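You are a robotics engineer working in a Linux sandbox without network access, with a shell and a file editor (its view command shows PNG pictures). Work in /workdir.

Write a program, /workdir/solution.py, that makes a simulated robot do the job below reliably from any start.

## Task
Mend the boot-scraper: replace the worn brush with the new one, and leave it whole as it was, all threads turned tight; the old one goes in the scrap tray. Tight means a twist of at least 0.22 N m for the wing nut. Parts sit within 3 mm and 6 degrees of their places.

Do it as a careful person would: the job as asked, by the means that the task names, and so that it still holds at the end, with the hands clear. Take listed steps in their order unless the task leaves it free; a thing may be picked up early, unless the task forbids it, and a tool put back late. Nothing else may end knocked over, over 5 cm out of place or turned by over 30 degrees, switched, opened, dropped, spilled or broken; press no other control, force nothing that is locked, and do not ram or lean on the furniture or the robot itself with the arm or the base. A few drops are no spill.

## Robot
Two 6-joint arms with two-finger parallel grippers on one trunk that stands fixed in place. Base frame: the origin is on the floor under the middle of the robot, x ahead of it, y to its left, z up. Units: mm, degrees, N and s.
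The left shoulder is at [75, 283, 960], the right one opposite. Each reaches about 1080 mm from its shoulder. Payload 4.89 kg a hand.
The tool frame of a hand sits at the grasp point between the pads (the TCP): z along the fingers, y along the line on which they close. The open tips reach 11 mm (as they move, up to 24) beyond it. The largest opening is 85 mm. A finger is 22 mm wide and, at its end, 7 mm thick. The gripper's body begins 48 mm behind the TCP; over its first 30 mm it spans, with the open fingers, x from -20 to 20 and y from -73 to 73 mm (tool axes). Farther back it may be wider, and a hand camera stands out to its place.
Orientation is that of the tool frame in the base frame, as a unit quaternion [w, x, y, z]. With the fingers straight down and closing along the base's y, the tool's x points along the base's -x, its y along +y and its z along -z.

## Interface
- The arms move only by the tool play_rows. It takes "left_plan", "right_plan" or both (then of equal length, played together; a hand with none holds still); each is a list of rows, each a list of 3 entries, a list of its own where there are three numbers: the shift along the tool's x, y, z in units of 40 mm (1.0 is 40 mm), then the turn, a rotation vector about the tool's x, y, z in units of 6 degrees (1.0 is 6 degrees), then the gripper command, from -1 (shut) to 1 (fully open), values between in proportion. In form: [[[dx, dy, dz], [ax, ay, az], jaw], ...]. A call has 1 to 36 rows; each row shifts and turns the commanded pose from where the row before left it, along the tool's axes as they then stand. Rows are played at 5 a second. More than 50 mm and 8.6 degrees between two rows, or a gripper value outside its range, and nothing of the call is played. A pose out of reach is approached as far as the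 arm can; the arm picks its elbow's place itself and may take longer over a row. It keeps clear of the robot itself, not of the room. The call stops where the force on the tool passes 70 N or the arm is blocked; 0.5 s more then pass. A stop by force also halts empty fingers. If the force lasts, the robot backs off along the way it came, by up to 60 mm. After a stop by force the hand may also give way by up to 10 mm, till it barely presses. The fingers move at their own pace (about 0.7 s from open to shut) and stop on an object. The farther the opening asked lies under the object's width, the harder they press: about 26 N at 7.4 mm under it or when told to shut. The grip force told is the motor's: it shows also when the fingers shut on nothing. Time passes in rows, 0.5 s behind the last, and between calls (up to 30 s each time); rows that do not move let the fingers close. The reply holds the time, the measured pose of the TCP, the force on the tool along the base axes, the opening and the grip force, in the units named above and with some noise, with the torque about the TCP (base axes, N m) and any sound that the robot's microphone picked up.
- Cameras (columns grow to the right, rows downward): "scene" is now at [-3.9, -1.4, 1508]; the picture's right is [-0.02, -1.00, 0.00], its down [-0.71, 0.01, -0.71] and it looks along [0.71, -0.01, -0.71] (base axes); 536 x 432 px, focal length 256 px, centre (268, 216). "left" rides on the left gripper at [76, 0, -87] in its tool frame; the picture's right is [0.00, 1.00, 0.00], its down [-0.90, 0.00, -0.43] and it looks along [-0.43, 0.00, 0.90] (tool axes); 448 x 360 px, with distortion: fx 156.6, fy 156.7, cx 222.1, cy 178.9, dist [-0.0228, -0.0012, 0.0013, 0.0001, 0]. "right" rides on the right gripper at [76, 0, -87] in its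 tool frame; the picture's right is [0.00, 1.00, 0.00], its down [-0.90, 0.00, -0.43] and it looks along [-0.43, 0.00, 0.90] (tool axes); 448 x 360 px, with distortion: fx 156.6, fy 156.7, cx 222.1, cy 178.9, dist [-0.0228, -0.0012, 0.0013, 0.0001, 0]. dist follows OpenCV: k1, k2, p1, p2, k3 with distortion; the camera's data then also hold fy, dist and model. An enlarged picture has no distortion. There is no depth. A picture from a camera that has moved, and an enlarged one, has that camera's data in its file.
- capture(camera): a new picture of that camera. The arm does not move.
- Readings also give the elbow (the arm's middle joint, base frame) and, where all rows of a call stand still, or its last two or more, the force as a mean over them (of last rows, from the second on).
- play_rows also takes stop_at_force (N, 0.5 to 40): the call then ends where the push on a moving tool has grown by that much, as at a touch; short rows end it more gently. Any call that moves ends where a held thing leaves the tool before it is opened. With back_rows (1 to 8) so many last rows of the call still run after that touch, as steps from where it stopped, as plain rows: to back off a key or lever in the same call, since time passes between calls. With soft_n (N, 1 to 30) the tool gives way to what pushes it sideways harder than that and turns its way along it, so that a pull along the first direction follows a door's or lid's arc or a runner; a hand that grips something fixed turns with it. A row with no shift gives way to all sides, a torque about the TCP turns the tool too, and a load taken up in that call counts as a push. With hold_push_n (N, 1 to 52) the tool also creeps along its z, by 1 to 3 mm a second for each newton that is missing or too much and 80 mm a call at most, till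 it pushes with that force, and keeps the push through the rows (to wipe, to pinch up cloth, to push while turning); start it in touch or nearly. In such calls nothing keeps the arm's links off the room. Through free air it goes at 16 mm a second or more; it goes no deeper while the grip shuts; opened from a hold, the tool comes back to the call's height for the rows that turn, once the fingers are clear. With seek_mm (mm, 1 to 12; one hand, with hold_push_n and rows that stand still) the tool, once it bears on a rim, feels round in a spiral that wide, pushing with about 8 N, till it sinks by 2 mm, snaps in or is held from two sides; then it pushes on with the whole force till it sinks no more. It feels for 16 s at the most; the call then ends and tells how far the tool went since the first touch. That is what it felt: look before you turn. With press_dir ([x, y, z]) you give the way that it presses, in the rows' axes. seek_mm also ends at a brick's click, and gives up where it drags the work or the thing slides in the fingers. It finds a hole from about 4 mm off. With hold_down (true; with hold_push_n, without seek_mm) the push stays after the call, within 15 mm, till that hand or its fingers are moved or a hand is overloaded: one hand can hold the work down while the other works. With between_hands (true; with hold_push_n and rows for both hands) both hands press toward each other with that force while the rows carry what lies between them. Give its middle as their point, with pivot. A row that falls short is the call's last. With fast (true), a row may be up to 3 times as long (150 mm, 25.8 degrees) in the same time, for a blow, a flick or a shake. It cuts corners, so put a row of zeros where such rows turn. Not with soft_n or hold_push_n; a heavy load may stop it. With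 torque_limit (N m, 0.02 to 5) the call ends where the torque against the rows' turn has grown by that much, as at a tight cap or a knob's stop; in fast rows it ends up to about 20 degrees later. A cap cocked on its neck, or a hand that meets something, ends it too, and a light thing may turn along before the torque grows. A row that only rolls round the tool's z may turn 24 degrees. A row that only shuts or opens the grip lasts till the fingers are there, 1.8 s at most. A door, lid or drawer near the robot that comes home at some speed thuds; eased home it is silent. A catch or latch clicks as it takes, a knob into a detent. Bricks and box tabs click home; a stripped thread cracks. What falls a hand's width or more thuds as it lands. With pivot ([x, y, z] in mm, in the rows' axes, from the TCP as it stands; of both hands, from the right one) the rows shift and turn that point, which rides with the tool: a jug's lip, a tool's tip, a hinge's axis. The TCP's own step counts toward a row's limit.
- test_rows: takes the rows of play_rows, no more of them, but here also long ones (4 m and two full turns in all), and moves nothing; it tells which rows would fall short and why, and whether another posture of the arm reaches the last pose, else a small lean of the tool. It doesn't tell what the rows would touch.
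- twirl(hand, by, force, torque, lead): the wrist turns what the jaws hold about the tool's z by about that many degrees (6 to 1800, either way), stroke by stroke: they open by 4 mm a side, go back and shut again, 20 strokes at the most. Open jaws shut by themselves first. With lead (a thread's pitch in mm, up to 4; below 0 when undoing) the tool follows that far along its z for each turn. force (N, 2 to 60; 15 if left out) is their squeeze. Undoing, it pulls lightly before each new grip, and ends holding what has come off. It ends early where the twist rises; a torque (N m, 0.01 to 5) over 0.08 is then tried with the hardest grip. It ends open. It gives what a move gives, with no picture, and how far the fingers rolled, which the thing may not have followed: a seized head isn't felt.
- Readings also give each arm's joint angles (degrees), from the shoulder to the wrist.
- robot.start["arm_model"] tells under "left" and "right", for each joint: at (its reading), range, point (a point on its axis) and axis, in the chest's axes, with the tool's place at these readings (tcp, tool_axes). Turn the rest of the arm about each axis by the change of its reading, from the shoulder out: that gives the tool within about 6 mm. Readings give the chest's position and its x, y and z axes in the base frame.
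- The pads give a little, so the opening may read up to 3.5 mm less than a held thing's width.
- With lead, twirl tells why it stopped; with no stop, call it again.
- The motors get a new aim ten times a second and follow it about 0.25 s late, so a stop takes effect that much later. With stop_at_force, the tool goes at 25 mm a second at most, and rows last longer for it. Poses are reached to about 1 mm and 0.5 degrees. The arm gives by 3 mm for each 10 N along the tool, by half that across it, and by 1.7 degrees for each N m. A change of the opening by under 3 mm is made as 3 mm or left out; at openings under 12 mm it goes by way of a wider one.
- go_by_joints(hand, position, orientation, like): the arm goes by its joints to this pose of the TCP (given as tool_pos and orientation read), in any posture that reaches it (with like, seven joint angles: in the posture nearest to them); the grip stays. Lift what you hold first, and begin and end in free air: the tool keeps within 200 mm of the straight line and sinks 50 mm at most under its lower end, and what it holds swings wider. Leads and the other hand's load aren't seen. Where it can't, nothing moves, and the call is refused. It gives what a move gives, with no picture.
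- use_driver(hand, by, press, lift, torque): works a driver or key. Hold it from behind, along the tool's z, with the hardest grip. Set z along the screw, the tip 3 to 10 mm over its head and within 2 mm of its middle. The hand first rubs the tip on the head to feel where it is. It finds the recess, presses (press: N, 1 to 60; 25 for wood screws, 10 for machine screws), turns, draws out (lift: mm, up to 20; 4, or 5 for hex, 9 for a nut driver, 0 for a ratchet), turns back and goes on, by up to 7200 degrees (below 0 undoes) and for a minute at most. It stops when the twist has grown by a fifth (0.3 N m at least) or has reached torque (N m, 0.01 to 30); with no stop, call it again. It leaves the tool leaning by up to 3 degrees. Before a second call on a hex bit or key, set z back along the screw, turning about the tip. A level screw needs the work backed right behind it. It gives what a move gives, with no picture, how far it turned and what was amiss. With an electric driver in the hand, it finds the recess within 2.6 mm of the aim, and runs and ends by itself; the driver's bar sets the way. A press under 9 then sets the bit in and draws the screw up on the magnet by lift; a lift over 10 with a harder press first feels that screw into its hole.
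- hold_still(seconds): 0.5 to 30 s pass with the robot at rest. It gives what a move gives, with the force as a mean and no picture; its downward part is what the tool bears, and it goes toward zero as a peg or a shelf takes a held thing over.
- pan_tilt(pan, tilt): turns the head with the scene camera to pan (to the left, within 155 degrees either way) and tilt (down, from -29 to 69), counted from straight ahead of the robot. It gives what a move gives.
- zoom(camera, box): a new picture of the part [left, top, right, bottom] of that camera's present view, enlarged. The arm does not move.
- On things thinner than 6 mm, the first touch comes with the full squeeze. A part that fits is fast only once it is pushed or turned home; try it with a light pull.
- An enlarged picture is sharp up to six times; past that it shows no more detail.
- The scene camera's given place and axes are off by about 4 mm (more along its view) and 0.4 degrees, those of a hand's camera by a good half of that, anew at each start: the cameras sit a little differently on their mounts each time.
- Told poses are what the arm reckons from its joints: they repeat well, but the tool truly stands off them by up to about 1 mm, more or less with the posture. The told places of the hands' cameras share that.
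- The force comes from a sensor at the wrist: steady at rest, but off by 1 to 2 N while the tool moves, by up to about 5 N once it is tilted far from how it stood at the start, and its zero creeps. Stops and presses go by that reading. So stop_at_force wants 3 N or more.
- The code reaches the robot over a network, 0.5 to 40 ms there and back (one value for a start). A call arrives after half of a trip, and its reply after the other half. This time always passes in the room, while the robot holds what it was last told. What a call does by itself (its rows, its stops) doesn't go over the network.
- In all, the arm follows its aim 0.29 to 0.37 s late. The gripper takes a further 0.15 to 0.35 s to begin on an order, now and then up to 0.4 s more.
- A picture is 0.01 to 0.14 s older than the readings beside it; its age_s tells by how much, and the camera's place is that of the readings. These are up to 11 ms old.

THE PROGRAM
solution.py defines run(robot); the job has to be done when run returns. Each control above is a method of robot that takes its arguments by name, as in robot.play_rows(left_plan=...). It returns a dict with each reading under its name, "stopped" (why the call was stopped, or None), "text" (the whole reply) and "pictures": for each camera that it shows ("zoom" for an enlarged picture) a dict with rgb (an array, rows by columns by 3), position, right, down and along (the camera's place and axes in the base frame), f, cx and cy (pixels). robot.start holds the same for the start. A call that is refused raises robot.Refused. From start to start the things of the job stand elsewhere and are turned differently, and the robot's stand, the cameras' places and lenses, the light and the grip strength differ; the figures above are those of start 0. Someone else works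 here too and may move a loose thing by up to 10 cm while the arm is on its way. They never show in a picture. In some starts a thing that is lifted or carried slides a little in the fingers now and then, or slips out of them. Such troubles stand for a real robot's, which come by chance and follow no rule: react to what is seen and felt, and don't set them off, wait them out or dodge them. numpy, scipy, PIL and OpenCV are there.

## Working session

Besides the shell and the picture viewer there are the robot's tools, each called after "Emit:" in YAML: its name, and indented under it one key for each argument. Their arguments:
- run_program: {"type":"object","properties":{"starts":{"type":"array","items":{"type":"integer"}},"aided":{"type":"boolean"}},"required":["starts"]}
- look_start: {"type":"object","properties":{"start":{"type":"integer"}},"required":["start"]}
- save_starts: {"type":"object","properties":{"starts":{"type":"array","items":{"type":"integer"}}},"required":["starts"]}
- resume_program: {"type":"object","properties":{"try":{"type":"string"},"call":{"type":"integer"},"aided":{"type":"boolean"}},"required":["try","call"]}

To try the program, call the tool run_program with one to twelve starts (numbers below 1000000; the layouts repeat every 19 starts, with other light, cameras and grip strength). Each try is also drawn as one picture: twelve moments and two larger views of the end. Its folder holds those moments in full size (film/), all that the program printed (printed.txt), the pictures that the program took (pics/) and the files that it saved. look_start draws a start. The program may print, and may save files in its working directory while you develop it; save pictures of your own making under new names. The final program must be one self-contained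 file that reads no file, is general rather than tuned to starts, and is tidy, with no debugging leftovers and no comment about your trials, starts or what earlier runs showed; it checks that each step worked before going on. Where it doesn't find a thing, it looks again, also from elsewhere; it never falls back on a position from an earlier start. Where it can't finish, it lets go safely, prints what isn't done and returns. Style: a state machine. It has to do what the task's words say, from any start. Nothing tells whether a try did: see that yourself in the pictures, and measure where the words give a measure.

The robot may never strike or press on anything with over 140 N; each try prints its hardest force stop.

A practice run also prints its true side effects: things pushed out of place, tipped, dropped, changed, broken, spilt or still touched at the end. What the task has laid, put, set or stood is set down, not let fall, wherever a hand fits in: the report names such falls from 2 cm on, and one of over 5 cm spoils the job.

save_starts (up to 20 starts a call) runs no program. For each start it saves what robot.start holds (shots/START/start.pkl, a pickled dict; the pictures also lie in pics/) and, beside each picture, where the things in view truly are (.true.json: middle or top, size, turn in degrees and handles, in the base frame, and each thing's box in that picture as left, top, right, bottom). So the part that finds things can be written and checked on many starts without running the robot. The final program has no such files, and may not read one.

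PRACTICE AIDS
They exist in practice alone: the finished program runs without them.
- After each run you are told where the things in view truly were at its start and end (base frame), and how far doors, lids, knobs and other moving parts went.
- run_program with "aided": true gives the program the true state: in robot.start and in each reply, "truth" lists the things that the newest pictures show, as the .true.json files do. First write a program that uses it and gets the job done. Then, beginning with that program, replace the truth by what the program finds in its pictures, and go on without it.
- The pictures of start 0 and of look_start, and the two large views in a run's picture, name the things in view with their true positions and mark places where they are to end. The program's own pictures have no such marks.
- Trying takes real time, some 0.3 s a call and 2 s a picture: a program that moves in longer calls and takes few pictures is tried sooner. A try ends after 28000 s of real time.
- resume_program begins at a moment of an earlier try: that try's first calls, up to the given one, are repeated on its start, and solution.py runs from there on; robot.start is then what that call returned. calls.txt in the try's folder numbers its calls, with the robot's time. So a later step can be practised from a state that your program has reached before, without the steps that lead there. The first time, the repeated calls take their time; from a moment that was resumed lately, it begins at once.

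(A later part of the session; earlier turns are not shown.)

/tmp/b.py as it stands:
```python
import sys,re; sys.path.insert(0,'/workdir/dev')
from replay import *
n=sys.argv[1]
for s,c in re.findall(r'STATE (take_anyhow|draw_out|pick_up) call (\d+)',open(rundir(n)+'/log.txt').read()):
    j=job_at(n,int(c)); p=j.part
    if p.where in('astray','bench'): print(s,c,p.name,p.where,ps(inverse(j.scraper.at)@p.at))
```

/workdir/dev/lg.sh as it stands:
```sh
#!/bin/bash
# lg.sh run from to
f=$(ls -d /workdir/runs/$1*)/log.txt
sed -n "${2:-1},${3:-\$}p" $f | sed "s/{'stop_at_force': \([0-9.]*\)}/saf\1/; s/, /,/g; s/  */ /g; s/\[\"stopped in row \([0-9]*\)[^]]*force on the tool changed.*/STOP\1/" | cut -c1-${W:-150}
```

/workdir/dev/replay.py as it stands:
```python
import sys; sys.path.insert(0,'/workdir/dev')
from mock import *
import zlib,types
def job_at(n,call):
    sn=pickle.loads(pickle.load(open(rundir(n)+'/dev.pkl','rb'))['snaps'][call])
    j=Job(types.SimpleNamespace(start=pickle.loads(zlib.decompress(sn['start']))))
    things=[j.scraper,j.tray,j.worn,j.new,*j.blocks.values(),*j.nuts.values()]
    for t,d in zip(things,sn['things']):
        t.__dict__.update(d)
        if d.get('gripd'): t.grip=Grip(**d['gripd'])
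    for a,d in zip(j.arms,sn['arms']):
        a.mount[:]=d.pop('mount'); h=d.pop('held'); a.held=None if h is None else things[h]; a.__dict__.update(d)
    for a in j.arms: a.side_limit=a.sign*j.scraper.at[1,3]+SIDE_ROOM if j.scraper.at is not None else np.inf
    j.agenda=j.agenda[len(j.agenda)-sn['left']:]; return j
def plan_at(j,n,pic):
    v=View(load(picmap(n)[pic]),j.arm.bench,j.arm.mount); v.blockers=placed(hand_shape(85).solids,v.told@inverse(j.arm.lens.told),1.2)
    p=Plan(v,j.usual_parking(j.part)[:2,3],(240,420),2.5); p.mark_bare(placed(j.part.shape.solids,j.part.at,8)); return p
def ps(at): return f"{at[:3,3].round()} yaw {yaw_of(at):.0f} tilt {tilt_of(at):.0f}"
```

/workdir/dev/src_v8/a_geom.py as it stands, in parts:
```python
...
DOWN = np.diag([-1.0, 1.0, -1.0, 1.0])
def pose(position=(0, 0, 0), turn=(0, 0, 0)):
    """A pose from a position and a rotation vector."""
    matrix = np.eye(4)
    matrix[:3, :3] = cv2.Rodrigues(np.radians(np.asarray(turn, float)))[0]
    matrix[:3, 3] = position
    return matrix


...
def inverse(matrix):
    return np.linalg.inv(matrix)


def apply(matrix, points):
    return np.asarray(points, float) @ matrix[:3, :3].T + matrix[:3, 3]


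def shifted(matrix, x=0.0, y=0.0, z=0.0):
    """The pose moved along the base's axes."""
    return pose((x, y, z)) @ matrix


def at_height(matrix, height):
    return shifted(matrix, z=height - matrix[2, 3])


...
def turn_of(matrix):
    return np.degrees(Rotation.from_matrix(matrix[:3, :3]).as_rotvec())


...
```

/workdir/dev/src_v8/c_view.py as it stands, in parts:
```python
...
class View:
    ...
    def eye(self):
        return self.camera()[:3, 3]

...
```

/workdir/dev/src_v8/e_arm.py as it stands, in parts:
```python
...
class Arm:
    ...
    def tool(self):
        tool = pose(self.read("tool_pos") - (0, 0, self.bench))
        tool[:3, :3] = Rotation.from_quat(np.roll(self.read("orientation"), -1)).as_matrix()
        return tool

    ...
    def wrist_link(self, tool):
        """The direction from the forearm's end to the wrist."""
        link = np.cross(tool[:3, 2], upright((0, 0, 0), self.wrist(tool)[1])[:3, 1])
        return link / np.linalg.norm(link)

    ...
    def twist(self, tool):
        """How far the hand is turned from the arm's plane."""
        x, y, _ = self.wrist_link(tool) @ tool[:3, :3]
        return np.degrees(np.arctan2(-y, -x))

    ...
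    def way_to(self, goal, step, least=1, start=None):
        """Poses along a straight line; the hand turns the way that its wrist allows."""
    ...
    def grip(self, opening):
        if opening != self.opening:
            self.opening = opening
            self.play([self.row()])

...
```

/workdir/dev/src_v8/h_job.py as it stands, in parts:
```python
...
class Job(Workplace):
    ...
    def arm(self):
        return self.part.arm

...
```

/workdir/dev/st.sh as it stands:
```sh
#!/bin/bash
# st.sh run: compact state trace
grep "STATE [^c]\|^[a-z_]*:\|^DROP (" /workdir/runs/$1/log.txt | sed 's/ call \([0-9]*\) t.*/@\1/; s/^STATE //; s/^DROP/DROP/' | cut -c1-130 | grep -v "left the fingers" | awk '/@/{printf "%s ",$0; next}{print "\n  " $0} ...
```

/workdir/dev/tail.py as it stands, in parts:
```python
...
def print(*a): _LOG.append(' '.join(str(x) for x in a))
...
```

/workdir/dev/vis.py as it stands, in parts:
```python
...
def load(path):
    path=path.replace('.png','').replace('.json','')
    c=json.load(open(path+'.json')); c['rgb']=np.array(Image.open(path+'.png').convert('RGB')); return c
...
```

Emit:
run_program:
  starts: [51,54,55,46,47,48,49,50,52,57,58,59]

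```text
start 51: the program ran to its end; ended at 1246 s after 686 calls; force stops 0; side effects: none; picture: runs/028_start51/film.png
truly, at the start (base frame, mm): new brush middle [730.0, -194.0, 761.0], turned -92.0 degrees; side brush middle [735.0, 193.0, 805.0], turned -90.0 degrees; side brush middle [735.0, 7.0, 805.0], turned 90.0 degrees; wing nut middle [735.0, 205.0, 851.0], turned -90.0 degrees; wing nut middle [735.0, -5.0, 851.0], turned -90.0 degrees; worn brush middle [735.0, 100.0, 773.0], turned -90.0 degrees; boots scrap top [755.0, 400.0, 744.0], turned 0.0 degrees; scrap tray middle [755.0, 400.0, 755.0], turned 0.0 degrees; boot-scraper base middle [722.0, 100.0, 793.0], turned -90.0 degrees
truly, at the end (base frame, mm): new brush middle [736.0, 100.0, 773.0], turned -90.0 degrees; side brush middle [737.0, 194.0, 805.0], turned -91.0 degrees; side brush middle [735.0, 6.0, 805.0], turned 90.0 degrees; wing nut middle [736.0, 205.0, 851.0], turned -67.0 degrees; wing nut middle [735.0, -5.0, 851.0], turned 109.0 degrees; worn brush middle [757.0, 403.0, 765.0], turned -180.0 degrees; boots scrap top [755.0, 400.0, 744.0], turned 0.0 degrees; scrap tray middle [755.0, 400.0, 755.0], turned 0.0 degrees
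lay_down: the left wing nut left the fingers
pick_up: the left wing nut is not where it was left
lay_down: the right wing nut left the fingers
lay_down: the right side brush left the fingers
put_on: the left wing nut left the fingers
The left wing nut is tight: 0.43 N m.
put_on: the right wing nut left the fingers
The right wing nut is tight: 0.51 N m.
Done: the new brush is in, both wing nuts are tight and the worn brush is in the scrap tray.

start 54: the program ran to its end; ended at 1546 s after 855 calls; force stops 0; side effects: none; picture: runs/028_start54/film.png
truly, at the start (base frame, mm): new brush middle [772.0, -332.0, 761.0], turned 178.0 degrees; side brush middle [785.0, -7.0, 805.0], turned -90.0 degrees; side brush middle [785.0, -193.0, 805.0], turned 90.0 degrees; wing nut middle [785.0, 5.0, 851.0], turned -90.0 degrees; wing nut middle [785.0, -205.0, 851.0], turned -90.0 degrees; worn brush middle [785.0, -100.0, 773.0], turned -90.0 degrees; boots scrap top [805.0, 200.0, 744.0], turned 0.0 degrees
truly, at the end (base frame, mm): new brush middle [787.0, -100.0, 773.0], turned 91.0 degrees; side brush middle [786.0, -5.0, 805.0], turned -90.0 degrees; side brush middle [788.0, -192.0, 805.0], turned 91.0 degrees; wing nut middle [785.0, 6.0, 851.0], turned 112.0 degrees; wing nut middle [787.0, -204.0, 851.0], turned 115.0 degrees; worn brush middle [807.0, 203.0, 765.0], turned -180.0 degrees; boots scrap top [805.0, 200.0, 744.0], turned 0.0 degrees
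lay_down: the left wing nut left the fingers
lay_down: the right wing nut left the fingers
pick_up: the right side brush left the fingers
put_on: the right side brush left the fingers
put_on: the left wing nut left the fingers
The left wing nut is tight: 0.44 N m.
put_on: the right wing nut left the fingers
The right wing nut is tight: 0.45 N m.
Done: the new brush is in, both wing nuts are tight and the worn brush is in the scrap tray.

start 55: the program ran to its end; ended at 1278 s after 712 calls; force stops 0; side effects: none; picture: runs/028_start55/film.png
truly, at the start (base frame, mm): new brush middle [865.0, -232.0, 761.0], turned -159.0 degrees; side brush middle [785.0, 93.0, 805.0], turned -90.0 degrees; side brush middle [785.0, -93.0, 805.0], turned 90.0 degrees; wing nut middle [785.0, 105.0, 851.0], turned -90.0 degrees; wing nut middle [785.0, -105.0, 851.0], turned -90.0 degrees; worn brush middle [785.0, 0.0, 773.0], turned -90.0 degrees; boots scrap top [805.0, 300.0, 744.0], turned 0.0 degrees
truly, at the end (base frame, mm): new brush middle [787.0, 2.0, 773.0], turned 90.0 degrees; side brush middle [787.0, 96.0, 805.0], turned -90.0 degrees; side brush middle [788.0, -91.0, 805.0], turned 90.0 degrees; wing nut middle [786.0, 107.0, 851.0], turned -67.0 degrees; wing nut middle [787.0, -103.0, 851.0], turned 88.0 degrees; worn brush middle [807.0, 302.0, 765.0], turned 180.0 degrees; boots scrap top [805.0, 300.0, 744.0], turned 0.0 degrees
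lay_down: the left wing nut left the fingers
lay_down: the right wing nut left the fingers
put_on: the left side brush left the fingers
pick_up: the left wing nut is not where it was left
put_on: the left wing nut left the fingers
The left wing nut is tight: 0.41 N m.
put_on: the right wing nut left the fingers
The right wing nut is tight: 0.44 N m.
Done: the new brush is in, both wing nuts are tight and the worn brush is in the scrap tray.

start 46: the program ran to its end; ended at 754 s after 449 calls; force stops 0; side effects: boots side0 on the floor; picture: runs/028_start46/film.png
truly, at the start (base frame, mm): new brush middle [768.0, -334.0, 761.0], turned -128.0 degrees; side brush middle [785.0, 43.0, 805.0], turned -90.0 degrees; side brush middle [785.0, -143.0, 805.0], turned 90.0 degrees; wing nut middle [785.0, 55.0, 851.0], turned -90.0 degrees; wing nut middle [785.0, -155.0, 851.0], turned -90.0 degrees; worn brush middle [785.0, -50.0, 773.0], turned -90.0 degrees; boots scrap top [805.0, 250.0, 744.0], turned 0.0 degrees; scrap tray middle [805.0, 250.0, 755.0], turned 0.0 degrees; boot-scraper base middle [772.0, -50.0, 793.0], turned -90.0 degrees
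truly, at the end (base frame, mm): new brush middle [786.0, -50.0, 773.0], turned 90.0 degrees; side brush middle [354.0, 82.0, 31.0], turned -51.0 degrees; side brush middle [786.0, -144.0, 805.0], turned 90.0 degrees; wing nut middle [684.0, 180.0, 753.0], turned 57.0 degrees; wing nut middle [720.0, -255.0, 751.0], turned 2.0 degrees; worn brush middle [806.0, 254.0, 765.0], turned -180.0 degrees; boots scrap top [805.0, 250.0, 744.0], turned 0.0 degrees
lay_down: the left wing nut left the fingers
lay_down: the right wing nut left the fingers
put_on: the left side brush left the fingers
The left side brush is not to be found.
Not done: left side brush to the seat; left wing nut to the seat; right wing nut to the seat

start 47: the program ran to its end; ended at 1386 s after 758 calls; force stops 0; side effects: none; picture: runs/028_start47/film.png
truly, at the start (base frame, mm): new brush middle [806.0, -295.0, 761.0], turned -7.0 degrees; side brush middle [735.0, 93.0, 805.0], turned -90.0 degrees; side brush middle [735.0, -93.0, 805.0], turned 90.0 degrees; wing nut middle [735.0, 105.0, 851.0], turned -90.0 degrees; wing nut middle [735.0, -105.0, 851.0], turned -90.0 degrees; worn brush middle [735.0, 0.0, 773.0], turned -90.0 degrees; boots scrap top [755.0, 300.0, 744.0], turned 0.0 degrees; scrap tray middle [755.0, 300.0, 755.0], turned 0.0 degrees
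truly, at the end (base frame, mm): new brush middle [736.0, -2.0, 773.0], turned -91.0 degrees; side brush middle [737.0, 92.0, 805.0], turned -91.0 degrees; side brush middle [733.0, -94.0, 805.0], turned 91.0 degrees; wing nut middle [737.0, 104.0, 851.0], turned 107.0 degrees; wing nut middle [734.0, -106.0, 851.0], turned -76.0 degrees; worn brush middle [756.0, 300.0, 765.0], turned 180.0 degrees; boots scrap top [755.0, 300.0, 744.0], turned 0.0 degrees; scrap tray middle [755.0, 300.0, 755.0], turned 0.0 degrees
lay_down: the left wing nut left the fingers
lay_down: the right wing nut left the fingers
lay_down: the left side brush left the fingers
pick_up: the left wing nut is not where it was left
put_on: the left wing nut left the fingers
The left wing nut is tight: 0.48 N m.
put_on: the right wing nut left the fingers
The right wing nut is tight: 0.54 N m.
Done: the new brush is in, both wing nuts are tight and the worn brush is in the scrap tray.

start 48: the program ran to its end; ended at 1357 s after 758 calls; force stops 0; side effects: none; picture: runs/028_start48/film.png
truly, at the start (base frame, mm): new brush middle [744.0, -397.0, 761.0], turned -29.0 degrees; side brush middle [785.0, 43.0, 805.0], turned -90.0 degrees; side brush middle [785.0, -143.0, 805.0], turned 90.0 degrees; wing nut middle [785.0, 55.0, 851.0], turned -90.0 degrees; wing nut middle [785.0, -155.0, 851.0], turned -90.0 degrees; worn brush middle [785.0, -50.0, 773.0], turned -90.0 degrees; boots scrap top [805.0, 250.0, 744.0], turned 0.0 degrees
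truly, at the end (base frame, mm): new brush middle [788.0, -48.0, 773.0], turned -90.0 degrees; side brush middle [789.0, 45.0, 805.0], turned -90.0 degrees; side brush middle [788.0, -141.0, 805.0], turned 90.0 degrees; wing nut middle [789.0, 57.0, 851.0], turned 110.0 degrees; wing nut middle [788.0, -153.0, 851.0], turned 114.0 degrees; worn brush middle [807.0, 254.0, 765.0], turned 180.0 degrees; boots scrap top [805.0, 252.0, 744.0], turned -1.0 degrees
lay_down: the left wing nut left the fingers
lay_down: the right wing nut left the fingers
put_on: the left side brush left the fingers
pick_up: the left wing nut is not where it was left
put_on: the left wing nut left the fingers
The left wing nut is tight: 0.47 N m.
put_on: the right wing nut left the fingers
The right wing nut is tight: 0.43 N m.
Done: the new brush is in, both wing nuts are tight and the worn brush is in the scrap tray.

start 49: the program ran to its end; ended at 1608 s after 852 calls; force stops 0; side effects: none; picture: runs/028_start49/film.png
truly, at the start (base frame, mm): new brush middle [882.0, -254.0, 761.0], turned -150.0 degrees; side brush middle [835.0, 193.0, 805.0], turned -90.0 degrees; side brush middle [835.0, 7.0, 805.0], turned 90.0 degrees; wing nut middle [835.0, 205.0, 851.0], turned -90.0 degrees; wing nut middle [835.0, -5.0, 851.0], turned -90.0 degrees; worn brush middle [835.0, 100.0, 773.0], turned -90.0 degrees; boots scrap top [855.0, 400.0, 744.0], turned 0.0 degrees; boot-scraper base middle [822.0, 100.0, 793.0], turned -90.0 degrees
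truly, at the end (base frame, mm): new brush middle [835.0, 100.0, 773.0], turned -90.0 degrees; side brush middle [835.0, 193.0, 805.0], turned -90.0 degrees; side brush middle [834.0, 5.0, 805.0], turned 90.0 degrees; wing nut middle [835.0, 204.0, 851.0], turned 109.0 degrees; wing nut middle [834.0, -6.0, 851.0], turned -70.0 degrees; worn brush middle [856.0, 404.0, 765.0], turned 180.0 degrees; boots scrap top [855.0, 400.0, 744.0], turned 0.0 degrees
lay_down: the left wing nut left the fingers
pick_up: the left wing nut is not where it was left
lay_down: the right wing nut left the fingers
put_on: the right side brush left the fingers
put_on: the left wing nut left the fingers
The left wing nut is tight: 0.47 N m.
put_on: the right wing nut left the fingers
The right wing nut is tight: 0.51 N m.
Done: the new brush is in, both wing nuts are tight and the worn brush is in the scrap tray.

start 50: the program ran to its end; ended at 1313 s after 733 calls; force stops 0; side effects: none; picture: runs/028_start50/film.png
truly, at the start (base frame, mm): new brush middle [641.0, -440.0, 761.0], turned -147.0 degrees; side brush middle [685.0, 43.0, 805.0], turned -90.0 degrees; side brush middle [685.0, -143.0, 805.0], turned 90.0 degrees; wing nut middle [685.0, 55.0, 851.0], turned -90.0 degrees; wing nut middle [685.0, -155.0, 851.0], turned -90.0 degrees; worn brush middle [685.0, -50.0, 773.0], turned -90.0 degrees; boots scrap top [705.0, 250.0, 744.0], turned 0.0 degrees; boot-scraper base middle [672.0, -50.0, 793.0], turned -90.0 degrees; scrap tray middle [705.0, 250.0, 755.0], turned 0.0 degrees
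truly, at the end (base frame, mm): new brush middle [687.0, -50.0, 773.0], turned 90.0 degrees; side brush middle [686.0, 44.0, 805.0], turned -90.0 degrees; side brush middle [688.0, -143.0, 805.0], turned 90.0 degrees; wing nut middle [686.0, 56.0, 851.0], turned 111.0 degrees; wing nut middle [687.0, -154.0, 851.0], turned -69.0 degrees; worn brush middle [706.0, 249.0, 765.0], turned 180.0 degrees; boots scrap top [705.0, 250.0, 744.0], turned 0.0 degrees; scrap tray middle [705.0, 250.0, 755.0], turned 0.0 degrees
lay_down: the left wing nut left the fingers
lay_down: the right wing nut left the fingers
put_on: the right side brush left the fingers
put_on: the right side brush left the fingers
put_on: the left wing nut left the fingers
The left wing nut is tight: 0.44 N m.
put_on: the right wing nut left the fingers
The right wing nut is tight: 0.50 N m.
Done: the new brush is in, both wing nuts are tight and the worn brush is in the scrap tray.

start 52: the program ran to its end; ended at 1493 s after 825 calls; force stops 0; side effects: none; picture: runs/028_start52/film.png
truly, at the start (base frame, mm): new brush middle [740.0, -270.0, 761.0], turned 116.0 degrees; side brush middle [685.0, 193.0, 805.0], turned -90.0 degrees; side brush middle [685.0, 7.0, 805.0], turned 90.0 degrees; wing nut middle [685.0, 205.0, 851.0], turned -90.0 degrees; wing nut middle [685.0, -5.0, 851.0], turned -90.0 degrees; worn brush middle [685.0, 100.0, 773.0], turned -90.0 degrees; boots scrap top [705.0, 400.0, 744.0], turned 0.0 degrees
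truly, at the end (base frame, mm): new brush middle [688.0, 100.0, 773.0], turned 90.0 degrees; side brush middle [688.0, 193.0, 805.0], turned -91.0 degrees; side brush middle [687.0, 6.0, 805.0], turned 89.0 degrees; wing nut middle [688.0, 205.0, 851.0], turned 110.0 degrees; wing nut middle [686.0, -5.0, 851.0], turned 114.0 degrees; worn brush middle [708.0, 400.0, 765.0], turned 179.0 degrees; boots scrap top [705.0, 400.0, 744.0], turned 0.0 degrees; scrap tray middle [705.0, 400.0, 755.0], turned 0.0 degrees
lay_down: the left wing nut left the fingers
lay_down: the right wing nut left the fingers
put_on: the right side brush left the fingers
put_on: the left wing nut left the fingers
The left wing nut is tight: 0.41 N m.
put_on: the right wing nut left the fingers
The right wing nut is tight: 0.42 N m.
Done: the new brush is in, both wing nuts are tight and the worn brush is in the scrap tray.

start 57: the program ran to its end; ended at 1375 s after 765 calls; force stops 0; side effects: none; picture: runs/028_start57/film.png
truly, at the start (base frame, mm): new brush middle [709.0, -288.0, 761.0], turned 103.0 degrees; side brush middle [785.0, 193.0, 805.0], turned -90.0 degrees; side brush middle [785.0, 7.0, 805.0], turned 90.0 degrees; wing nut middle [785.0, 205.0, 851.0], turned -90.0 degrees; wing nut middle [785.0, -5.0, 851.0], turned -90.0 degrees; worn brush middle [785.0, 100.0, 773.0], turned -90.0 degrees; boots scrap top [805.0, 400.0, 744.0], turned 0.0 degrees; scrap tray middle [805.0, 400.0, 755.0], turned 0.0 degrees; boot-scraper base middle [772.0, 100.0, 793.0], turned -90.0 degrees
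truly, at the end (base frame, mm): new brush middle [788.0, 101.0, 773.0], turned 89.0 degrees; side brush middle [789.0, 195.0, 805.0], turned -91.0 degrees; side brush middle [787.0, 8.0, 805.0], turned 89.0 degrees; wing nut middle [788.0, 206.0, 851.0], turned -67.0 degrees; wing nut middle [786.0, -4.0, 851.0], turned -68.0 degrees; worn brush middle [807.0, 403.0, 765.0], turned 180.0 degrees; boots scrap top [805.0, 400.0, 744.0], turned 0.0 degrees
lay_down: the left wing nut left the fingers
lay_down: the right wing nut left the fingers
lay_down: the right side brush left the fingers
put_on: the left wing nut left the fingers
The left wing nut is tight: 0.44 N m.
put_on: the right wing nut left the fingers
The right wing nut is tight: 0.40 N m.
Done: the new brush is in, both wing nuts are tight and the worn brush is in the scrap tray.

start 58: the program ran to its end; ended at 1413 s after 769 calls; force stops 0; side effects: none; picture: runs/028_start58/film.png
truly, at the start (base frame, mm): new brush middle [894.0, -306.0, 761.0], turned 91.0 degrees; side brush middle [785.0, 43.0, 805.0], turned -90.0 degrees; side brush middle [785.0, -143.0, 805.0], turned 90.0 degrees; wing nut middle [785.0, 55.0, 851.0], turned -90.0 degrees; wing nut middle [785.0, -155.0, 851.0], turned -90.0 degrees; worn brush middle [785.0, -50.0, 773.0], turned -90.0 degrees; boots scrap top [805.0, 250.0, 744.0], turned 0.0 degrees; scrap tray middle [805.0, 250.0, 755.0], turned 0.0 degrees
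truly, at the end (base frame, mm): new brush middle [786.0, -50.0, 773.0], turned 90.0 degrees; side brush middle [786.0, 44.0, 805.0], turned -90.0 degrees; side brush middle [786.0, -143.0, 805.0], turned 90.0 degrees; wing nut middle [785.0, 55.0, 851.0], turned -70.0 degrees; wing nut middle [785.0, -155.0, 851.0], turned -66.0 degrees; worn brush middle [806.0, 254.0, 765.0], turned -180.0 degrees; boots scrap top [805.0, 250.0, 744.0], turned 0.0 degrees
lay_down: the left wing nut left the fingers
lay_down: the right wing nut left the fingers
pick_up: the left side brush left the fingers
put_on: the left wing nut left the fingers
pick_up: the left wing nut is not where it was left
The left wing nut is tight: 0.44 N m.
put_on: the right wing nut left the fingers
The right wing nut is tight: 0.47 N m.
Done: the new brush is in, both wing nuts are tight and the worn brush is in the scrap tray.

start 59: the program ran to its end; ended at 1191 s after 660 calls; force stops 3, the hardest at 305 N; side effects: boots base was pushed out of place; pressed on mending bench with the arm or base; picture: runs/028_start59/film.png
truly, at the start (base frame, mm): new brush middle [755.0, -522.0, 761.0], turned -99.0 degrees; side brush middle [735.0, -7.0, 805.0], turned -90.0 degrees; side brush middle [735.0, -193.0, 805.0], turned 90.0 degrees; wing nut middle [735.0, 5.0, 851.0], turned -90.0 degrees; wing nut middle [735.0, -205.0, 851.0], turned -90.0 degrees; worn brush middle [735.0, -100.0, 773.0], turned -90.0 degrees; boots scrap top [755.0, 200.0, 744.0], turned 0.0 degrees; scrap tray middle [755.0, 200.0, 755.0], turned 0.0 degrees; boot-scraper base middle [722.0, -100.0, 793.0], turned -90.0 degrees
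truly, at the end (base frame, mm): new brush middle [823.0, -123.0, 773.0], turned -125.0 degrees; side brush middle [878.0, -49.0, 805.0], turned -122.0 degrees; side brush middle [769.0, -199.0, 805.0], turned 55.0 degrees; wing nut middle [820.0, 79.0, 748.0], turned -81.0 degrees; wing nut middle [670.0, -305.0, 751.0], turned 6.0 degrees; worn brush middle [756.0, 206.0, 765.0], turned 180.0 degrees; boots scrap top [754.0, 202.0, 744.0], turned -1.0 degrees; scrap tray middle [754.0, 202.0, 755.0], turned -1.0 degrees
lay_down: the left wing nut left the fingers
lay_down: the right wing nut left the fingers
put_on: the right side brush left the fingers
pick_up: the left wing nut is not where it was left
put_on: the left wing nut left the fingers
search: the left arm was stopped: stopped in row 1 (left hand): the force on the tool passed its limit at 305 N (the readings are from after the stop); the commanded pose is now the measured one
search: the left arm was stopped: stopped in row 1 (left hand): the arm was blocked; the commanded pose is now the measured one
take_anyhow: the fingers met something beside the left wing nut
draw_out: the left hand did not get to its goal
draw_out: the left arm was stopped: stopped in row 4 (left hand): the force on the tool passed its limit at 85 N (the readings are from after the stop); the commanded pose is now the measured one
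take_anyhow: the fingers met something beside the left wing nut
Not done: left wing nut to the seat; right wing nut to the seat
```

```bash
cd /workdir; dev/st.sh 028_start59 | cut -c1-400 | tail -22; L=$(grep -n "passed its limit at 305" runs/028_start59/log.txt | head -1 | cut -d: -f1); W=190 dev/lg.sh 028_start59 $((L-60)) $((L+10)) | grep -v "^FIT" ; OMP_NUM_THREADS=1 python3 /tmp/b.py 028_start59
```

```text
S@94 learn_camera@109 unscrew lay_down@189 
  DROP ('right wing nut', 'bench') at [ 670.08 -305.01   36.12] yaw -0.1 tilt 0.2
S@203 pick_up@219 lay_down@230 pick_up@247 lay_down@258 pick_up@271 lay_down@291 pick_up@304 put pick_up@341 put_on@352 
  DROP ('right side brush', 'seat') at [ 735.52 -213.13  114.89] yaw 90.0 tilt 0.4
S@361 TA@374 SR@382 S@389 pick_up@408 put pick_up@442 put pick_up@476 
  pick_up: the left wing nut is not where it was left
S@484 pick_up@497 put_on@508 
  DROP ('left wing nut', 'seat') at [639.11  96.16  49.97] yaw -170.8 tilt 1.4
S@514 TA@528 SR@536 S@544 TA@558 SR@566 S@575 
  S: the left arm was stopped: stopped in row 1 (left hand): the force on the tool passed its limit at 305 N (the readings are 
S@577 
  S: the left arm was stopped: stopped in row 1 (left hand): the arm was blocked; the commanded pose is now the measured one
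S@579 TA@592 
  TA: the fingers met something beside the left wing nut
S@600 TA@614 draw_out@614 
  draw_out: the left hand did not get to its goal
S@619 TA@633 draw_out@633 
  draw_out: the left arm was stopped: stopped in row 4 (left hand): the force on the tool passed its limit at 85 N (the readings are
S@638 TA@652 
  TA: the fingers met something beside the left wing nut
give_up@658 

 #529 t944.3 l n3 p[708.3,103.3,912.0] y0.0 l0.2 F[-0.6,-0.9,0.5] T[0.07,-0.06,0.01] w85.1 
 #531 t946.6 l n1 p[708.5,103.7,911.9] y0.1 l0.2 F[-0.6,-0.3,0.6] T[-0.01,-0.07,0.01] w52.4 
 #532 t948.5 l n6 p[656.7,69.3,889.8] y-33.3 l5.9 F[-0.2,-0.1,1.0] T[-0.03,-0.01,0.02] w52.4 
 #533 t949.9 l n3 p[656.6,69.2,833.2] y-33.2 l5.9 F[-1.0,-0.7,1.2] T[0.05,-0.12,0.04] w52.4 
 #534 t953.4 l n14 saf10.0 p[657.5,68.8,763.1] y-33.2 l5.9 F[-0.4,-0.7,0.7] T[0.04,-0.05,0.02] w52.4 
 #535 t955.6 l n1 p[657.5,68.7,763.8] y-33.2 l6.0 F[-0.7,-0.1,2.8] T[-0.02,-0.1,0.02] w39.1 
 #536 t958.7 l n12 saf15.0 p[656.8,69.1,808.3] y-33.2 l5.7 F[-1.1,-0.4,-0.1] T[-0.01,-0.14,0.0] w39.1 
STATE choose call 536 t958.7 left wing nut>seat cpu 67
STATE set_right call 536 t958.7 left wing nut>seat cpu 67
 #537 t963.3 l n7 saf7.0 p[656.6,69.0,906.1] y-33.2 l5.7 F[-0.8,-0.6,0.2] T[0.02,-0.1,0.01] w39.1 
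 #538 t968.6 l n23 saf7.24 p[590.0,19.4,906.0] y-160.1 l20.7 F[-0.4,0.1,1.1] T[-0.08,0.03,0.0] w39.1 
 #539 t972.7 l n6 saf4.52 p[589.9,19.8,822.5] y-160.1 l20.8 F[-0.9,-0.6,1.1] T[0.01,-0.04,0.04] w39.1 
 #540 t974.0 l n3 saf6.0 p[590.0,19.6,807.9] y-160.1 l20.7 F[0.2,0.7,0.8] T[-0.17,0.06,0.0] w39.1 
 #541 t976.4 l n8 saf6.0 p[590.5,19.4,770.5] y-160.0 l20.4 F[-0.7,0.0,0.8] T[-0.08,-0.04,0.03] w39.1 
 #542 t978.1 l n22 saf3.0 p[590.6,19.4,768.1] y-160.0 l20.4 F[0.2,0.1,1.1] T[-0.08,0.04,0.03] w39.1 STOP6
 #543 t979.4 l n1 p[590.6,19.4,768.1] y-160.0 l20.4 F[0.1,0.1,1.0] T[-0.09,0.06,0.02] w52.8 
 #544 t980.7 l n3 p[589.4,19.6,803.1] y-160.0 l20.4 F[0.0,0.4,0.9] T[-0.12,0.03,-0.01] w52.8 
STATE choose call 544 t980.7 left wing nut>seat cpu 67
STATE search call 544 t980.7 left wing nut>seat cpu 67
 #545 t982.2 l n1 p[590.4,19.3,803.2] y-160.0 l20.4 F[0.1,0.8,1.2] T[-0.18,0.05,-0.01] w85.1 
 #546 t983.8 l n4 p[590.0,19.5,902.6] y-159.9 l20.4 F[-0.1,-0.5,0.6] T[-0.01,0.01,0.02] w85.1 
 #547 t990.7 l n31 p[546.3,130.7,970.1] y-0.2 l0.2 F[-1.1,-0.8,1.0] T[0.04,-0.17,-0.01] w85.1 
 #549 t992.9 l n7 p[546.1,-89.5,970.2] y0.3 l0.5 F[-0.9,-0.6,0.3] T[0.02,-0.12,0.02] w85.1 
 #551 t994.8 l n6 p[667.0,20.2,969.9] y-0.2 l0.2 F[-0.7,-1.0,1.0] T[0.07,-0.11,0.01] w85.1 
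 #553 t998.0 l n5 p[669.5,-89.4,900.1] y-0.2 l0.3 F[-0.7,-0.4,0.0] T[-0.01,-0.11,0.0] w85.1 
 #555 t1000.0 l n6 p[539.3,21.0,900.2] y0.3 l0.3 F[-0.3,-0.6,0.6] T[0.03,-0.05,0.01] w85.1 
 #557 t1001.9 l n6 p[669.8,131.4,899.4] y0.3 l0.3 F[-0.9,-1.3,0.3] T[0.11,-0.14,0.0] w85.1 
STATE choose call 558 t1001.9 left wing nut>seat cpu 71
STATE take_anyhow call 558 t1001.9 left wing nut>seat cpu 71
 #559 t1006.2 l n3 p[708.0,103.2,911.9] y-0.2 l0.3 F[-1.1,-1.2,0.7] T[0.09,-0.14,0.01] w85.1 
 #561 t1010.1 l n1 p[707.9,103.3,912.1] y-0.2 l0.3 F[-1.5,-0.9,0.7] T[0.05,-0.21,0.0] w52.4 
 #562 t1012.4 l n8 p[589.5,17.8,890.6] y29.4 l23.9 F[0.5,0.4,1.3] T[-0.13,0.14,0.01] w52.4 
 #563 t1013.7 l n3 p[589.7,18.0,834.7] y29.2 l23.8 F[0.1,-0.4,1.7] T[-0.06,0.09,0.05] w52.4 
 #564 t1017.3 l n14 saf10.0 p[590.3,18.4,764.7] y29.3 l24.3 F[-0.7,-0.2,2.2] T[-0.1,0.01,0.02] w52.4 
 #565 t1019.5 l n1 p[590.1,18.1,765.3] y29.3 l24.3 F[-0.5,0.3,2.1] T[-0.14,0.03,0.0] w39.1 
 #566 t1022.6 l n12 saf15.0 p[591.2,18.9,809.9] y29.3 l24.3 F[0.2,-0.4,0.8] T[-0.04,0.09,0.04] w39.1 
STATE choose call 566 t1022.6 left wing nut>seat cpu 74
STATE set_right call 566 t1022.6 left wing nut>seat cpu 74
 #567 t1027.3 l n7 saf7.0 p[591.9,18.7,910.1] y29.3 l24.3 F[-0.5,0.6,0.9] T[-0.15,0.0,-0.03] w39.1 
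 #568 t1035.2 l n36 saf12.91 p[635.6,89.6,910.0] y-128.3 l58.2 F[-0.4,0.4,1.7] T[-0.23,0.06,-0.04] w39.1 
 #569 t1037.3 l n7 saf12.91 p[639.0,95.0,909.7] y-139.9 l64.6 F[0.3,0.7,1.7] T[-0.2,0.17,0.0] w39.1 
 #570 t1041.9 l n7 saf4.53 p[637.7,94.7,815.5] y-139.9 l64.6 F[-0.4,0.2,2.6] T[-0.24,0.22,0.0] w39.1 
 #571 t1043.2 l n3 saf6.0 p[638.9,94.3,801.1] y-139.9 l64.6 F[-0.6,0.7,1.9] T[-0.22,0.16,-0.06] w39.1 
 #572 t1045.5 l n8 saf6.0 p[638.6,94.6,764.0] y-139.7 l64.9 F[-0.1,0.1,1.5] T[-0.15,0.14,0.05] w39.1 
 #573 t1047.6 l n22 saf3.0 p[638.7,94.6,759.7] y-139.7 l64.9 F[-0.1,-0.1,2.5] T[-0.15,0.15,0.02] w39.1 STOP8
 #574 t1048.9 l n1 p[638.7,94.6,759.7] y-139.7 l64.9 F[0.1,-0.2,1.9] T[-0.13,0.17,0.08] w51.7 
 #575 t1050.2 l n3 p[638.4,94.6,794.5] y-139.7 l64.9 F[0.2,0.1,0.9] T[-0.08,0.09,0.03] w51.7 
STATE choose call 575 t1050.2 left wing nut>seat cpu 74
STATE search call 575 t1050.2 left wing nut>seat cpu 74
 #576 t1053.1 l n1 p[703.7,100.1,766.9] y-116.9 l72.1 F[45.2,3.3,39.8] T[-9.29,1.32,-1.53] w60.0 ['stopped in row 1 (left hand): the force on the tool passed its limit at 305 N (the readings
search: the left arm was stopped: stopped in row 1 (left hand): the force on the tool passed its limit at 305 N (the readings are from after the stop); the commanded pose is now the measured
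STATE recover call 576 t1053.1 left wing nut>seat cpu 74
 #577 t1055.5 l n30 saf15.0 p[916.8,126.4,841.4] y-51.6 l83.4 F[-0.6,-0.8,-2.1] T[0.18,-0.14,0.03] w56.2 ['left hand out of reach,approached as far as the arm can: row 1 (row 1: joint 5 at i
STATE choose call 577 t1055.5 left wing nut>seat cpu 74
STATE search call 577 t1055.5 left wing nut>seat cpu 74
 #578 t1056.1 l n4 p[907.9,122.4,842.1] y-51.1 l83.9 F[51.4,14.0,-33.0] T[2.73,-4.73,2.25] w66.9 ['left hand out of reach,approached as far as the arm can: row 1 (row 1: joint 5 at its end (
search: the left arm was stopped: stopped in row 1 (left hand): the arm was blocked; the commanded pose is now the measured one
STATE recover call 578 t1056.1 left wing nut>seat cpu 74
 #579 t1057.3 l n23 saf15.0 p[918.9,125.6,838.7] y-46.9 l83.3 F[-1.2,0.4,6.0] T[-0.9,0.31,-0.12] w85.1 ['left hand out of reach,approached as far as the arm can: row 1 (row 1: joint 5 at its
STATE choose call 579 t1057.3 left wing nut>seat cpu 74
pick_up 271 left side brush bench [ -0. 201.   0.] yaw -90 tilt 0
pick_up 304 new brush bench [  20. -422.   -0.] yaw 81 tilt 0
take_anyhow 374 right side brush astray [   0. -113.  107.] yaw 90 tilt 0
pick_up 408 right side brush bench [  11. -196.    0.] yaw 160 tilt 0
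pick_up 442 left side brush bench [  0. 202.   0.] yaw -90 tilt 0
pick_up 497 left wing nut astray [-149.  199.    0.] yaw -165 tilt 0
take_anyhow 528 left wing nut astray [-82. 171.   9.] yaw 39 tilt 90
take_anyhow 558 left wing nut astray [-132.  126.    8.] yaw -78 tilt 89
take_anyhow 592 left wing nut astray [129. -13.   9.] yaw 148 tilt 92
take_anyhow 614 left wing nut astray [122. -22.  27.] yaw 31 tilt 135
draw_out 614 left wing nut astray [122. -22.  27.] yaw 31 tilt 135
take_anyhow 633 left wing nut astray [123. -15.  22.] yaw 153 tilt 119
draw_out 633 left wing nut astray [123. -15.  22.] yaw 153 tilt 119
take_anyhow 652 left wing nut astray [127. -15.   7.] yaw 159 tilt 83
```

View /workdir/runs/028_start59/film.png

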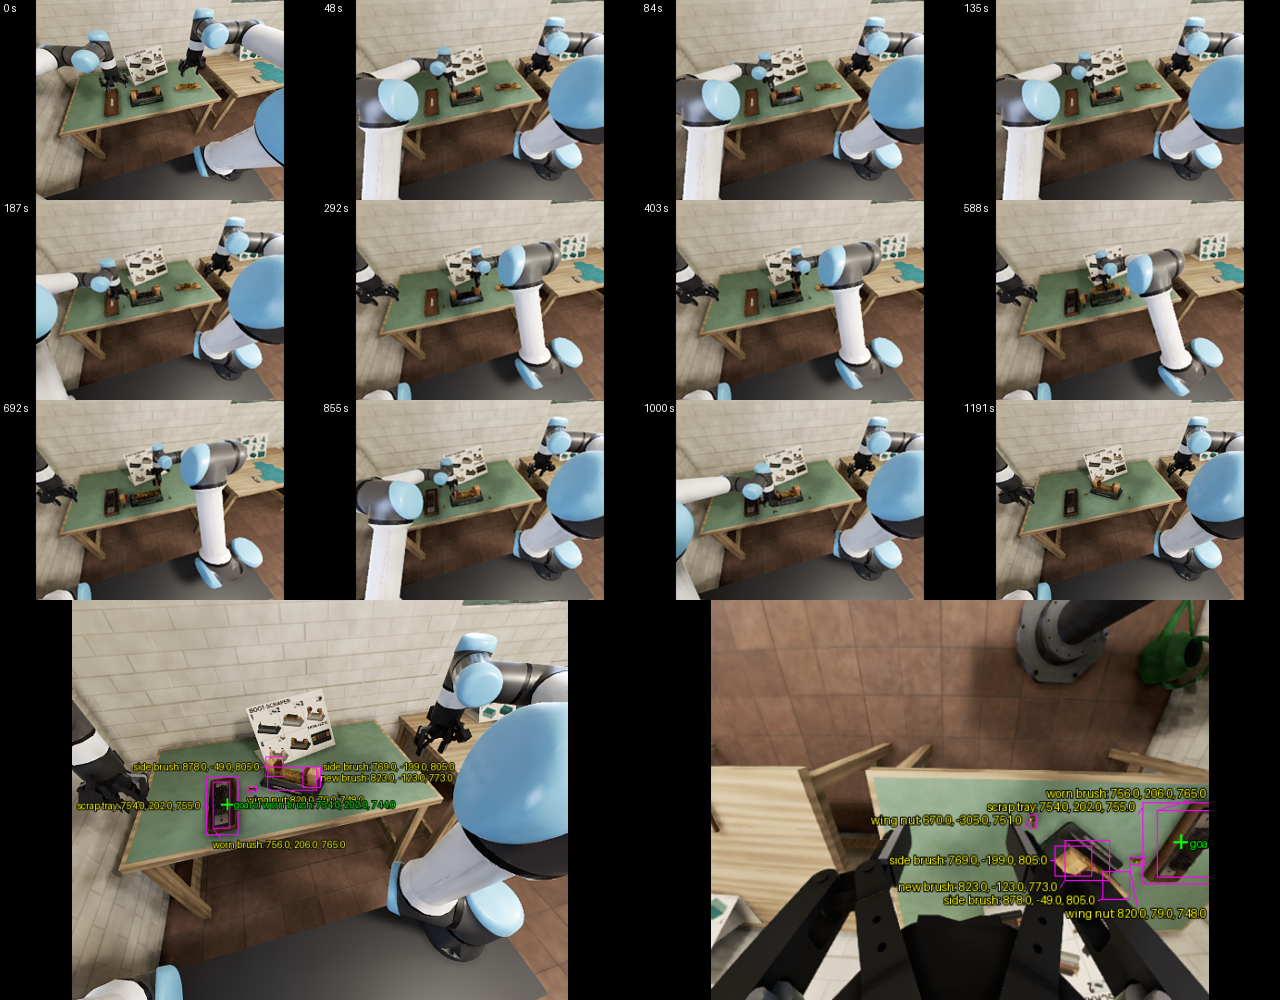

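```bash
cd /workdir && ls runs/028_start59 | head; grep -n "^  #57[5-9]" runs/028_start59/log.txt | cut -c1-700; sed -n 570,582p runs/028_start59/calls.txt | cut -c1-300; grep -h -o "joint [0-9] at its end[^']*" runs/*/log.txt | sort | uniq -c | sort -rn | head; grep -l "at its end" runs/*/log.txt; python3 - <<'EOF'
import pickle
s=pickle.load(open('/workdir/shots/2/start.pkl','rb'))
import pprint; pprint.pprint(s['arm_model'],width=200,compact=True); print(s['text'][:1500])
EOF
```

```text
calls.txt
dev.pkl
film
film.png
log.txt
pics
printed.txt
solution.py
714:  #575 t1050.2 l n3  p[638.4, 94.6, 794.5] y-139.7 l64.9 F[0.2, 0.1, 0.9] T[-0.08, 0.09, 0.03] w51.7 
717:  #576 t1053.1 l n1  p[703.7, 100.1, 766.9] y-116.9 l72.1 F[45.2, 3.3, 39.8] T[-9.29, 1.32, -1.53] w60.0 ['stopped in row 1 (left hand): the force on the tool passed its limit at 305 N (the readings are from after the stop); the commande']
720:  #577 t1055.5 l n30 {'stop_at_force': 15.0} p[916.8, 126.4, 841.4] y-51.6 l83.4 F[-0.6, -0.8, -2.1] T[0.18, -0.14, 0.03] w56.2 ['left hand out of reach, approached as far as the arm can: row 1 (row 1: joint 5 at its end (1 is at the shoulder); short by 5.0 mm', 'the left forearm leant on something, up to 635 N', 'hardest press of base, trunk or arm so far: 193 N', 'stopped in row 1 (left hand): the force on the tool passed its limit at 258 N (the readings are from after the stop); the commande']
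723:  #578 t1056.1 l n4  p[907.9, 122.4, 842.1] y-51.1 l83.9 F[51.4, 14.0, -33.0] T[2.73, -4.73, 2.25] w66.9 ['left hand out of reach, approached as far as the arm can: row 1 (row 1: joint 5 at its end (1 is at the shoulder); short by 36.0 m', 'the left forearm leant on something, up to 34 N', 'hardest press of base, trunk or arm so far: 193 N', 'stopped in row 1 (left hand): the arm was blocked; the commanded pose is now the measured one']
726:  #579 t1057.3 l n23 {'stop_at_force': 15.0} p[918.9, 125.6, 838.7] y-46.9 l83.3 F[-1.2, 0.4, 6.0] T[-0.9, 0.31, -0.12] w85.1 ['left hand out of reach, approached as far as the arm can: row 1 (row 1: joint 5 at its end (1 is at the shoulder); short by 5.0 mm', 'the left forearm leant on something, up to 302 N', 'hardest press of base, trunk or arm so far: 202 N', "stopped in row 1 (left hand): the force on the tool changed by as much as was asked; the commanded pose now lies on the row's line"]
570 1041.9 s play_rows
571 1043.2 s play_rows
572 1045.5 s play_rows
573 1047.6 s play_rows
574 1048.9 s play_rows
575 1050.2 s play_rows
576 1053.1 s play_rows
577 1055.5 s play_rows
578 1056.1 s play_rows
579 1057.3 s play_rows
580 1059.2 s play_rows
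581 1066.3 s play_rows
582 1066.3 s zoom
      4 joint 3 at its end (1 is at the shoulder); short by 11.0 
      2 joint 5 at its end (1 is at the shoulder); short by 5.0 mm
      2 joint 3 at its end (1 is at the shoulder); short by 12.0 
      1 joint 5 at its end (1 is at the shoulder); short by 36.0 m
      1 joint 3 at its end (1 is at the shoulder); short by 2.0
      1 joint 3 at its end (1 is at the shoulder); short by 19.0 
      1 joint 3 at its end (1 is at the shoulder); short by 17.0 
      1 joint 3 at its end (1 is at the shoulder); short by 14.0 m
runs/017_start3/log.txt
runs/017_start6/log.txt
runs/019_start3/log.txt
runs/028_start59/log.txt
{'left': {'at': [18.33, 9.8, 0.01, 89.82, 99.52, 89.94, 18.35],
          'axis': [[0.0, 0.0, -1.0], [0.3146, 0.9492, 0.0], [0.0, 0.0, 0.0], [0.3146, 0.9492, 0.0], [-0.3146, -0.9492, 0.0], [0.9492, -0.3146, -0.0017], [0.0019, 0.0005, 1.0]],
          'point': [[60.0, 420.0, 0.0], [16.6, 289.0, 0.0], [16.6, 289.0, 0.0], [126.5, 390.6, 418.8], [493.4, 269.0, 353.3], [453.4, 148.5, 353.3], [548.1, 117.0, 253.1]],
          'range': [[-170.0, 170.0], [-95.0, 112.0], [0.0, 0.0], [2.0, 164.0], [-66.0, 273.0], [-170.0, 170.0], [-175.0, 175.0]],
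          'slides': [False, False, False, False, False, False, False],
          'tcp': [547.9, 116.9, 111.1],
          'tool_axes': [[-1.0, -0.0002, 0.0019], [-0.0002, 1.0, -0.0005], [-0.0019, -0.0005, -1.0]]},
 'right': {'at': [-4.91, -13.8, 0.0, 102.18, 88.38, 89.93, -4.81],
           'axis': [[0.0, 0.0, 1.0], [0.0856, 0.9963, 0.0], [0.0, 0.0, 0.0], [0.0856, 0.9963, 0.0], [-0.0856, -0.9963, 0.0], [-0.9963, 0.0856, 0.0], [0.0001, 0.0012, -1.0]],
           'point': [[60.0, -420.0, 0.0], [71.8, -282.5, 0.0], [71.8, -282.5, 0.0], [-40.4, -404.3, 412.7], [350.0, -437.9, 423.8], [360.8, -311.4, 423.8], [460.5, -319.8, 323.8]],
           'range': [[-170.0, 170.0], [-95.0, 112.0], [0.0, 0.0], [2.0, 164.0], [-66.0, 273.0], [-170.0, 170.0], [-175.0, 175.0]],
           'slides': [False, False, False, False, False, False, False],
           'tcp': [460.5, -319.6, 181.8],
           'tool_axes': [[-1.0, 0.0018, -0.0001], [0.0018, 1.0, 0.0012], [0.0001, 0.0012, -1.0]]}}
clock: 0.0
left_tool_pos: [547.9, 117.1, 1071.2]
left_orientation: [-0.001, 0.0, 1.0, 0.0]
left_ft_force: [-0.2, -0.2, 0.0]
left_ft_torque: [0.02, -0.03, 0.0]
left_grip_width: 85.1
left_gripper_force: 0.0
left_joint angles: [18.3, 9.8, 0.0, 89.8, 99.5, 89.9, 18.3]
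left_elbow: [126.1, 391.1, 1379.0]
right_tool_pos: [460.5, -319.5, 1141.8]
right_orientation: [0.0, 0.001, 1.0, 0.001]
right_ft_force: [0.1, 0.1, 0.2]
right_ft_torque: [-0.01, 0.01, 0.0]
right_grip_width: 85.1
right_gripper_force: 0.1
right_joint angles: [-4.9, -13.8, 0.0, 102.2, 88.4, 89.9, -4.8]
right_elbow: [-40.0, -404.1, 1372.9]
chest position: [0.2, -0.0, 959.9]
chest axes: [[1.0, 0.0, 0.0], [0.0, 1.0, 0.0], [0.0, 0.0, 1.0]]
head pan, tilt: [-10.1, 46.3]
```

```bash
cd /workdir && cat > solution.py <<'EOF'
def run(robot):
    print(robot.start["text"][:1500])
    r = robot.test_rows(left_plan=[[[0, 0, 0], [0, 0, 0], 1.0]])
    print(r["text"][:600])
    robot.capture(camera="scene")
EOF
cat > dev/kin.py <<'EOF'
import sys; sys.path.insert(0,'/workdir/dev')
from replay import *
from scipy.optimize import least_squares
def fk(model,q):
    M=np.eye(4); pts=[]
    for a,p,d,q0 in zip(model['axis'],model['point'],q,model['at']):
        pts.append(apply(M,p))
        if np.linalg.norm(a)>0.5: M=M@pose(p)@pose(turn=np.array(a)/np.linalg.norm(a)*(d-q0))@pose(-np.array(p))
    T=pose(model['tcp']); T[:3,:3]=Rotation.from_matrix(np.array(model['tool_axes']).T).as_matrix()
    return shifted(M@T,z=220),np.array(pts)+(0,0,220)
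def ik(model,tool,q0):
    def f(q):
        T=fk(model,q)[0]; return np.r_[T[:3,3]-tool[:3,3],3*turn_of(inverse(tool)@T),q[2]]
    r=least_squares(f,q0); return r.x,r.cost
if __name__=='__main__':
    j=job_at('028_start59',566); p=j.part; arm=p.arm; m=j.robot.start['arm_model']['left']
    goal=p.parking@inverse(p.in_hand); q=np.array(m['at']); start=at_height(p.grip.tool,170)
    for t in arm.way_to(start,60,start=pose(m['tcp'])@DOWN@pose((0,0,-220))): q,c=ik(m,t,q)
    for t in [start]+arm.way_to(at_height(goal,170),60,start=start)[::3]+[at_height(goal,z) for z in (170,120,70,55,20)]:
        q,c=ik(m,t,q); print(ps(t@DOWN),t[:3,2],q.round(),round(c,3),'twist',round(arm.twist(t)),'link',arm.wrist_link(t))
EOF
OMP_NUM_THREADS=1 python3 dev/kin.py
```

```text
[589.  18. 170.] yaw 29 tilt 24 [ 0.35  0.2  -0.91] [ 33.  28.  -0.  97. 137. 111.  60.] 0.0 twist 60 link [ 0.82 -0.54  0.2 ]
[591.  20. 170.] yaw 24 tilt 21 [ 0.34  0.15 -0.93] [ 32.  27.  -0.  98. 138. 108.  54.] 0.0 twist 54 link [ 0.83 -0.51  0.22]
[595.  27. 170.] yaw 10 tilt 14 [ 0.24  0.02 -0.97] [ 27.  26.  -0.  98. 136.  97.  36.] 0.0 twist 36 link [ 0.87 -0.45  0.2 ]
[599.  33. 170.] yaw -5 tilt 6 [ 0.11 -0.04 -0.99] [ 24.  26.   0.  95. 128.  90.  19.] 0.0 twist 19 link [ 0.91 -0.41  0.11]
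[603.  40. 170.] yaw -20 tilt 3 [-0.04 -0.03 -1.  ] [ 22.  29.   0.  89. 116.  88.   3.] 0.0 twist 3 link [ 0.92 -0.38 -0.02]
[607.  47. 170.] yaw -34 tilt 9 [-0.15  0.05 -0.99] [ 22.  32.   0.  81. 104.  89. -12.] 0.0 twist -12 link [ 0.91 -0.38 -0.16]
[612.  53. 170.] yaw -49 tilt 17 [-0.22  0.18 -0.96] [ 24.  37.  -0.  73.  93.  94. -25.] 0.0 twist -25 link [ 0.88 -0.38 -0.28]
[616.  60. 170.] yaw -63 tilt 24 [-0.23  0.35 -0.91] [ 26.  40.  -0.  67.  86. 102. -35.] 0.0 twist -35 link [ 0.84 -0.41 -0.36]
[620.  66. 170.] yaw -78 tilt 32 [-0.15  0.51 -0.85] [ 28.  42.  -0.  65.  83. 112. -45.] 0.0 twist -45 link [ 0.8  -0.44 -0.41]
[624.  73. 170.] yaw -92 tilt 40 [-0.01  0.64 -0.77] [ 31.  42.  -0.  68.  87. 123. -54.] 0.0 twist -54 link [ 0.78 -0.47 -0.41]
[628.  79. 170.] yaw -107 tilt 47 [ 0.18  0.71 -0.68] [ 34.  40.   0.  76.  97. 134. -65.] 0.0 twist -65 link [ 0.78 -0.52 -0.34]
[633.  86. 170.] yaw -121 tilt 55 [ 0.4   0.71 -0.58] [ 36.  38.  -0.  87. 117. 144. -81.] 0.0 twist -81 link [ 0.8  -0.58 -0.14]
[637.  93. 170.] yaw -135 tilt 62 [ 0.63  0.63 -0.47] [  36.   39.    0.   99.  154.  151. -108.] 0.0 twist -108 link [ 0.77 -0.57  0.27]
[638.  95. 170.] yaw -140 tilt 65 [ 0.69  0.58 -0.43] [  36.   41.    0.  102.  170.  151. -120.] 0.0 twist -120 link [ 0.72 -0.53  0.45]
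[638.  95. 120.] yaw -140 tilt 65 [ 0.69  0.58 -0.43] [  36.   47.   -0.  101.  175.  151. -120.] 0.0 twist -120 link [ 0.72 -0.53  0.45]
[638.  95.  70.] yaw -140 tilt 65 [ 0.69  0.58 -0.43] [  36.   53.    0.  100.  180.  151. -120.] 0.0 twist -120 link [ 0.72 -0.53  0.45]
[638.  95.  55.] yaw -140 tilt 65 [ 0.69  0.58 -0.43] [  36.   55.   -0.  100.  181.  151. -120.] 0.0 twist -120 link [ 0.72 -0.53  0.45]
[638.  95.  20.] yaw -140 tilt 65 [ 0.69  0.58 -0.43] [  36.   59.   -0.   98.  184.  151. -120.] 0.0 twist -120 link [ 0.72 -0.53  0.45]
```

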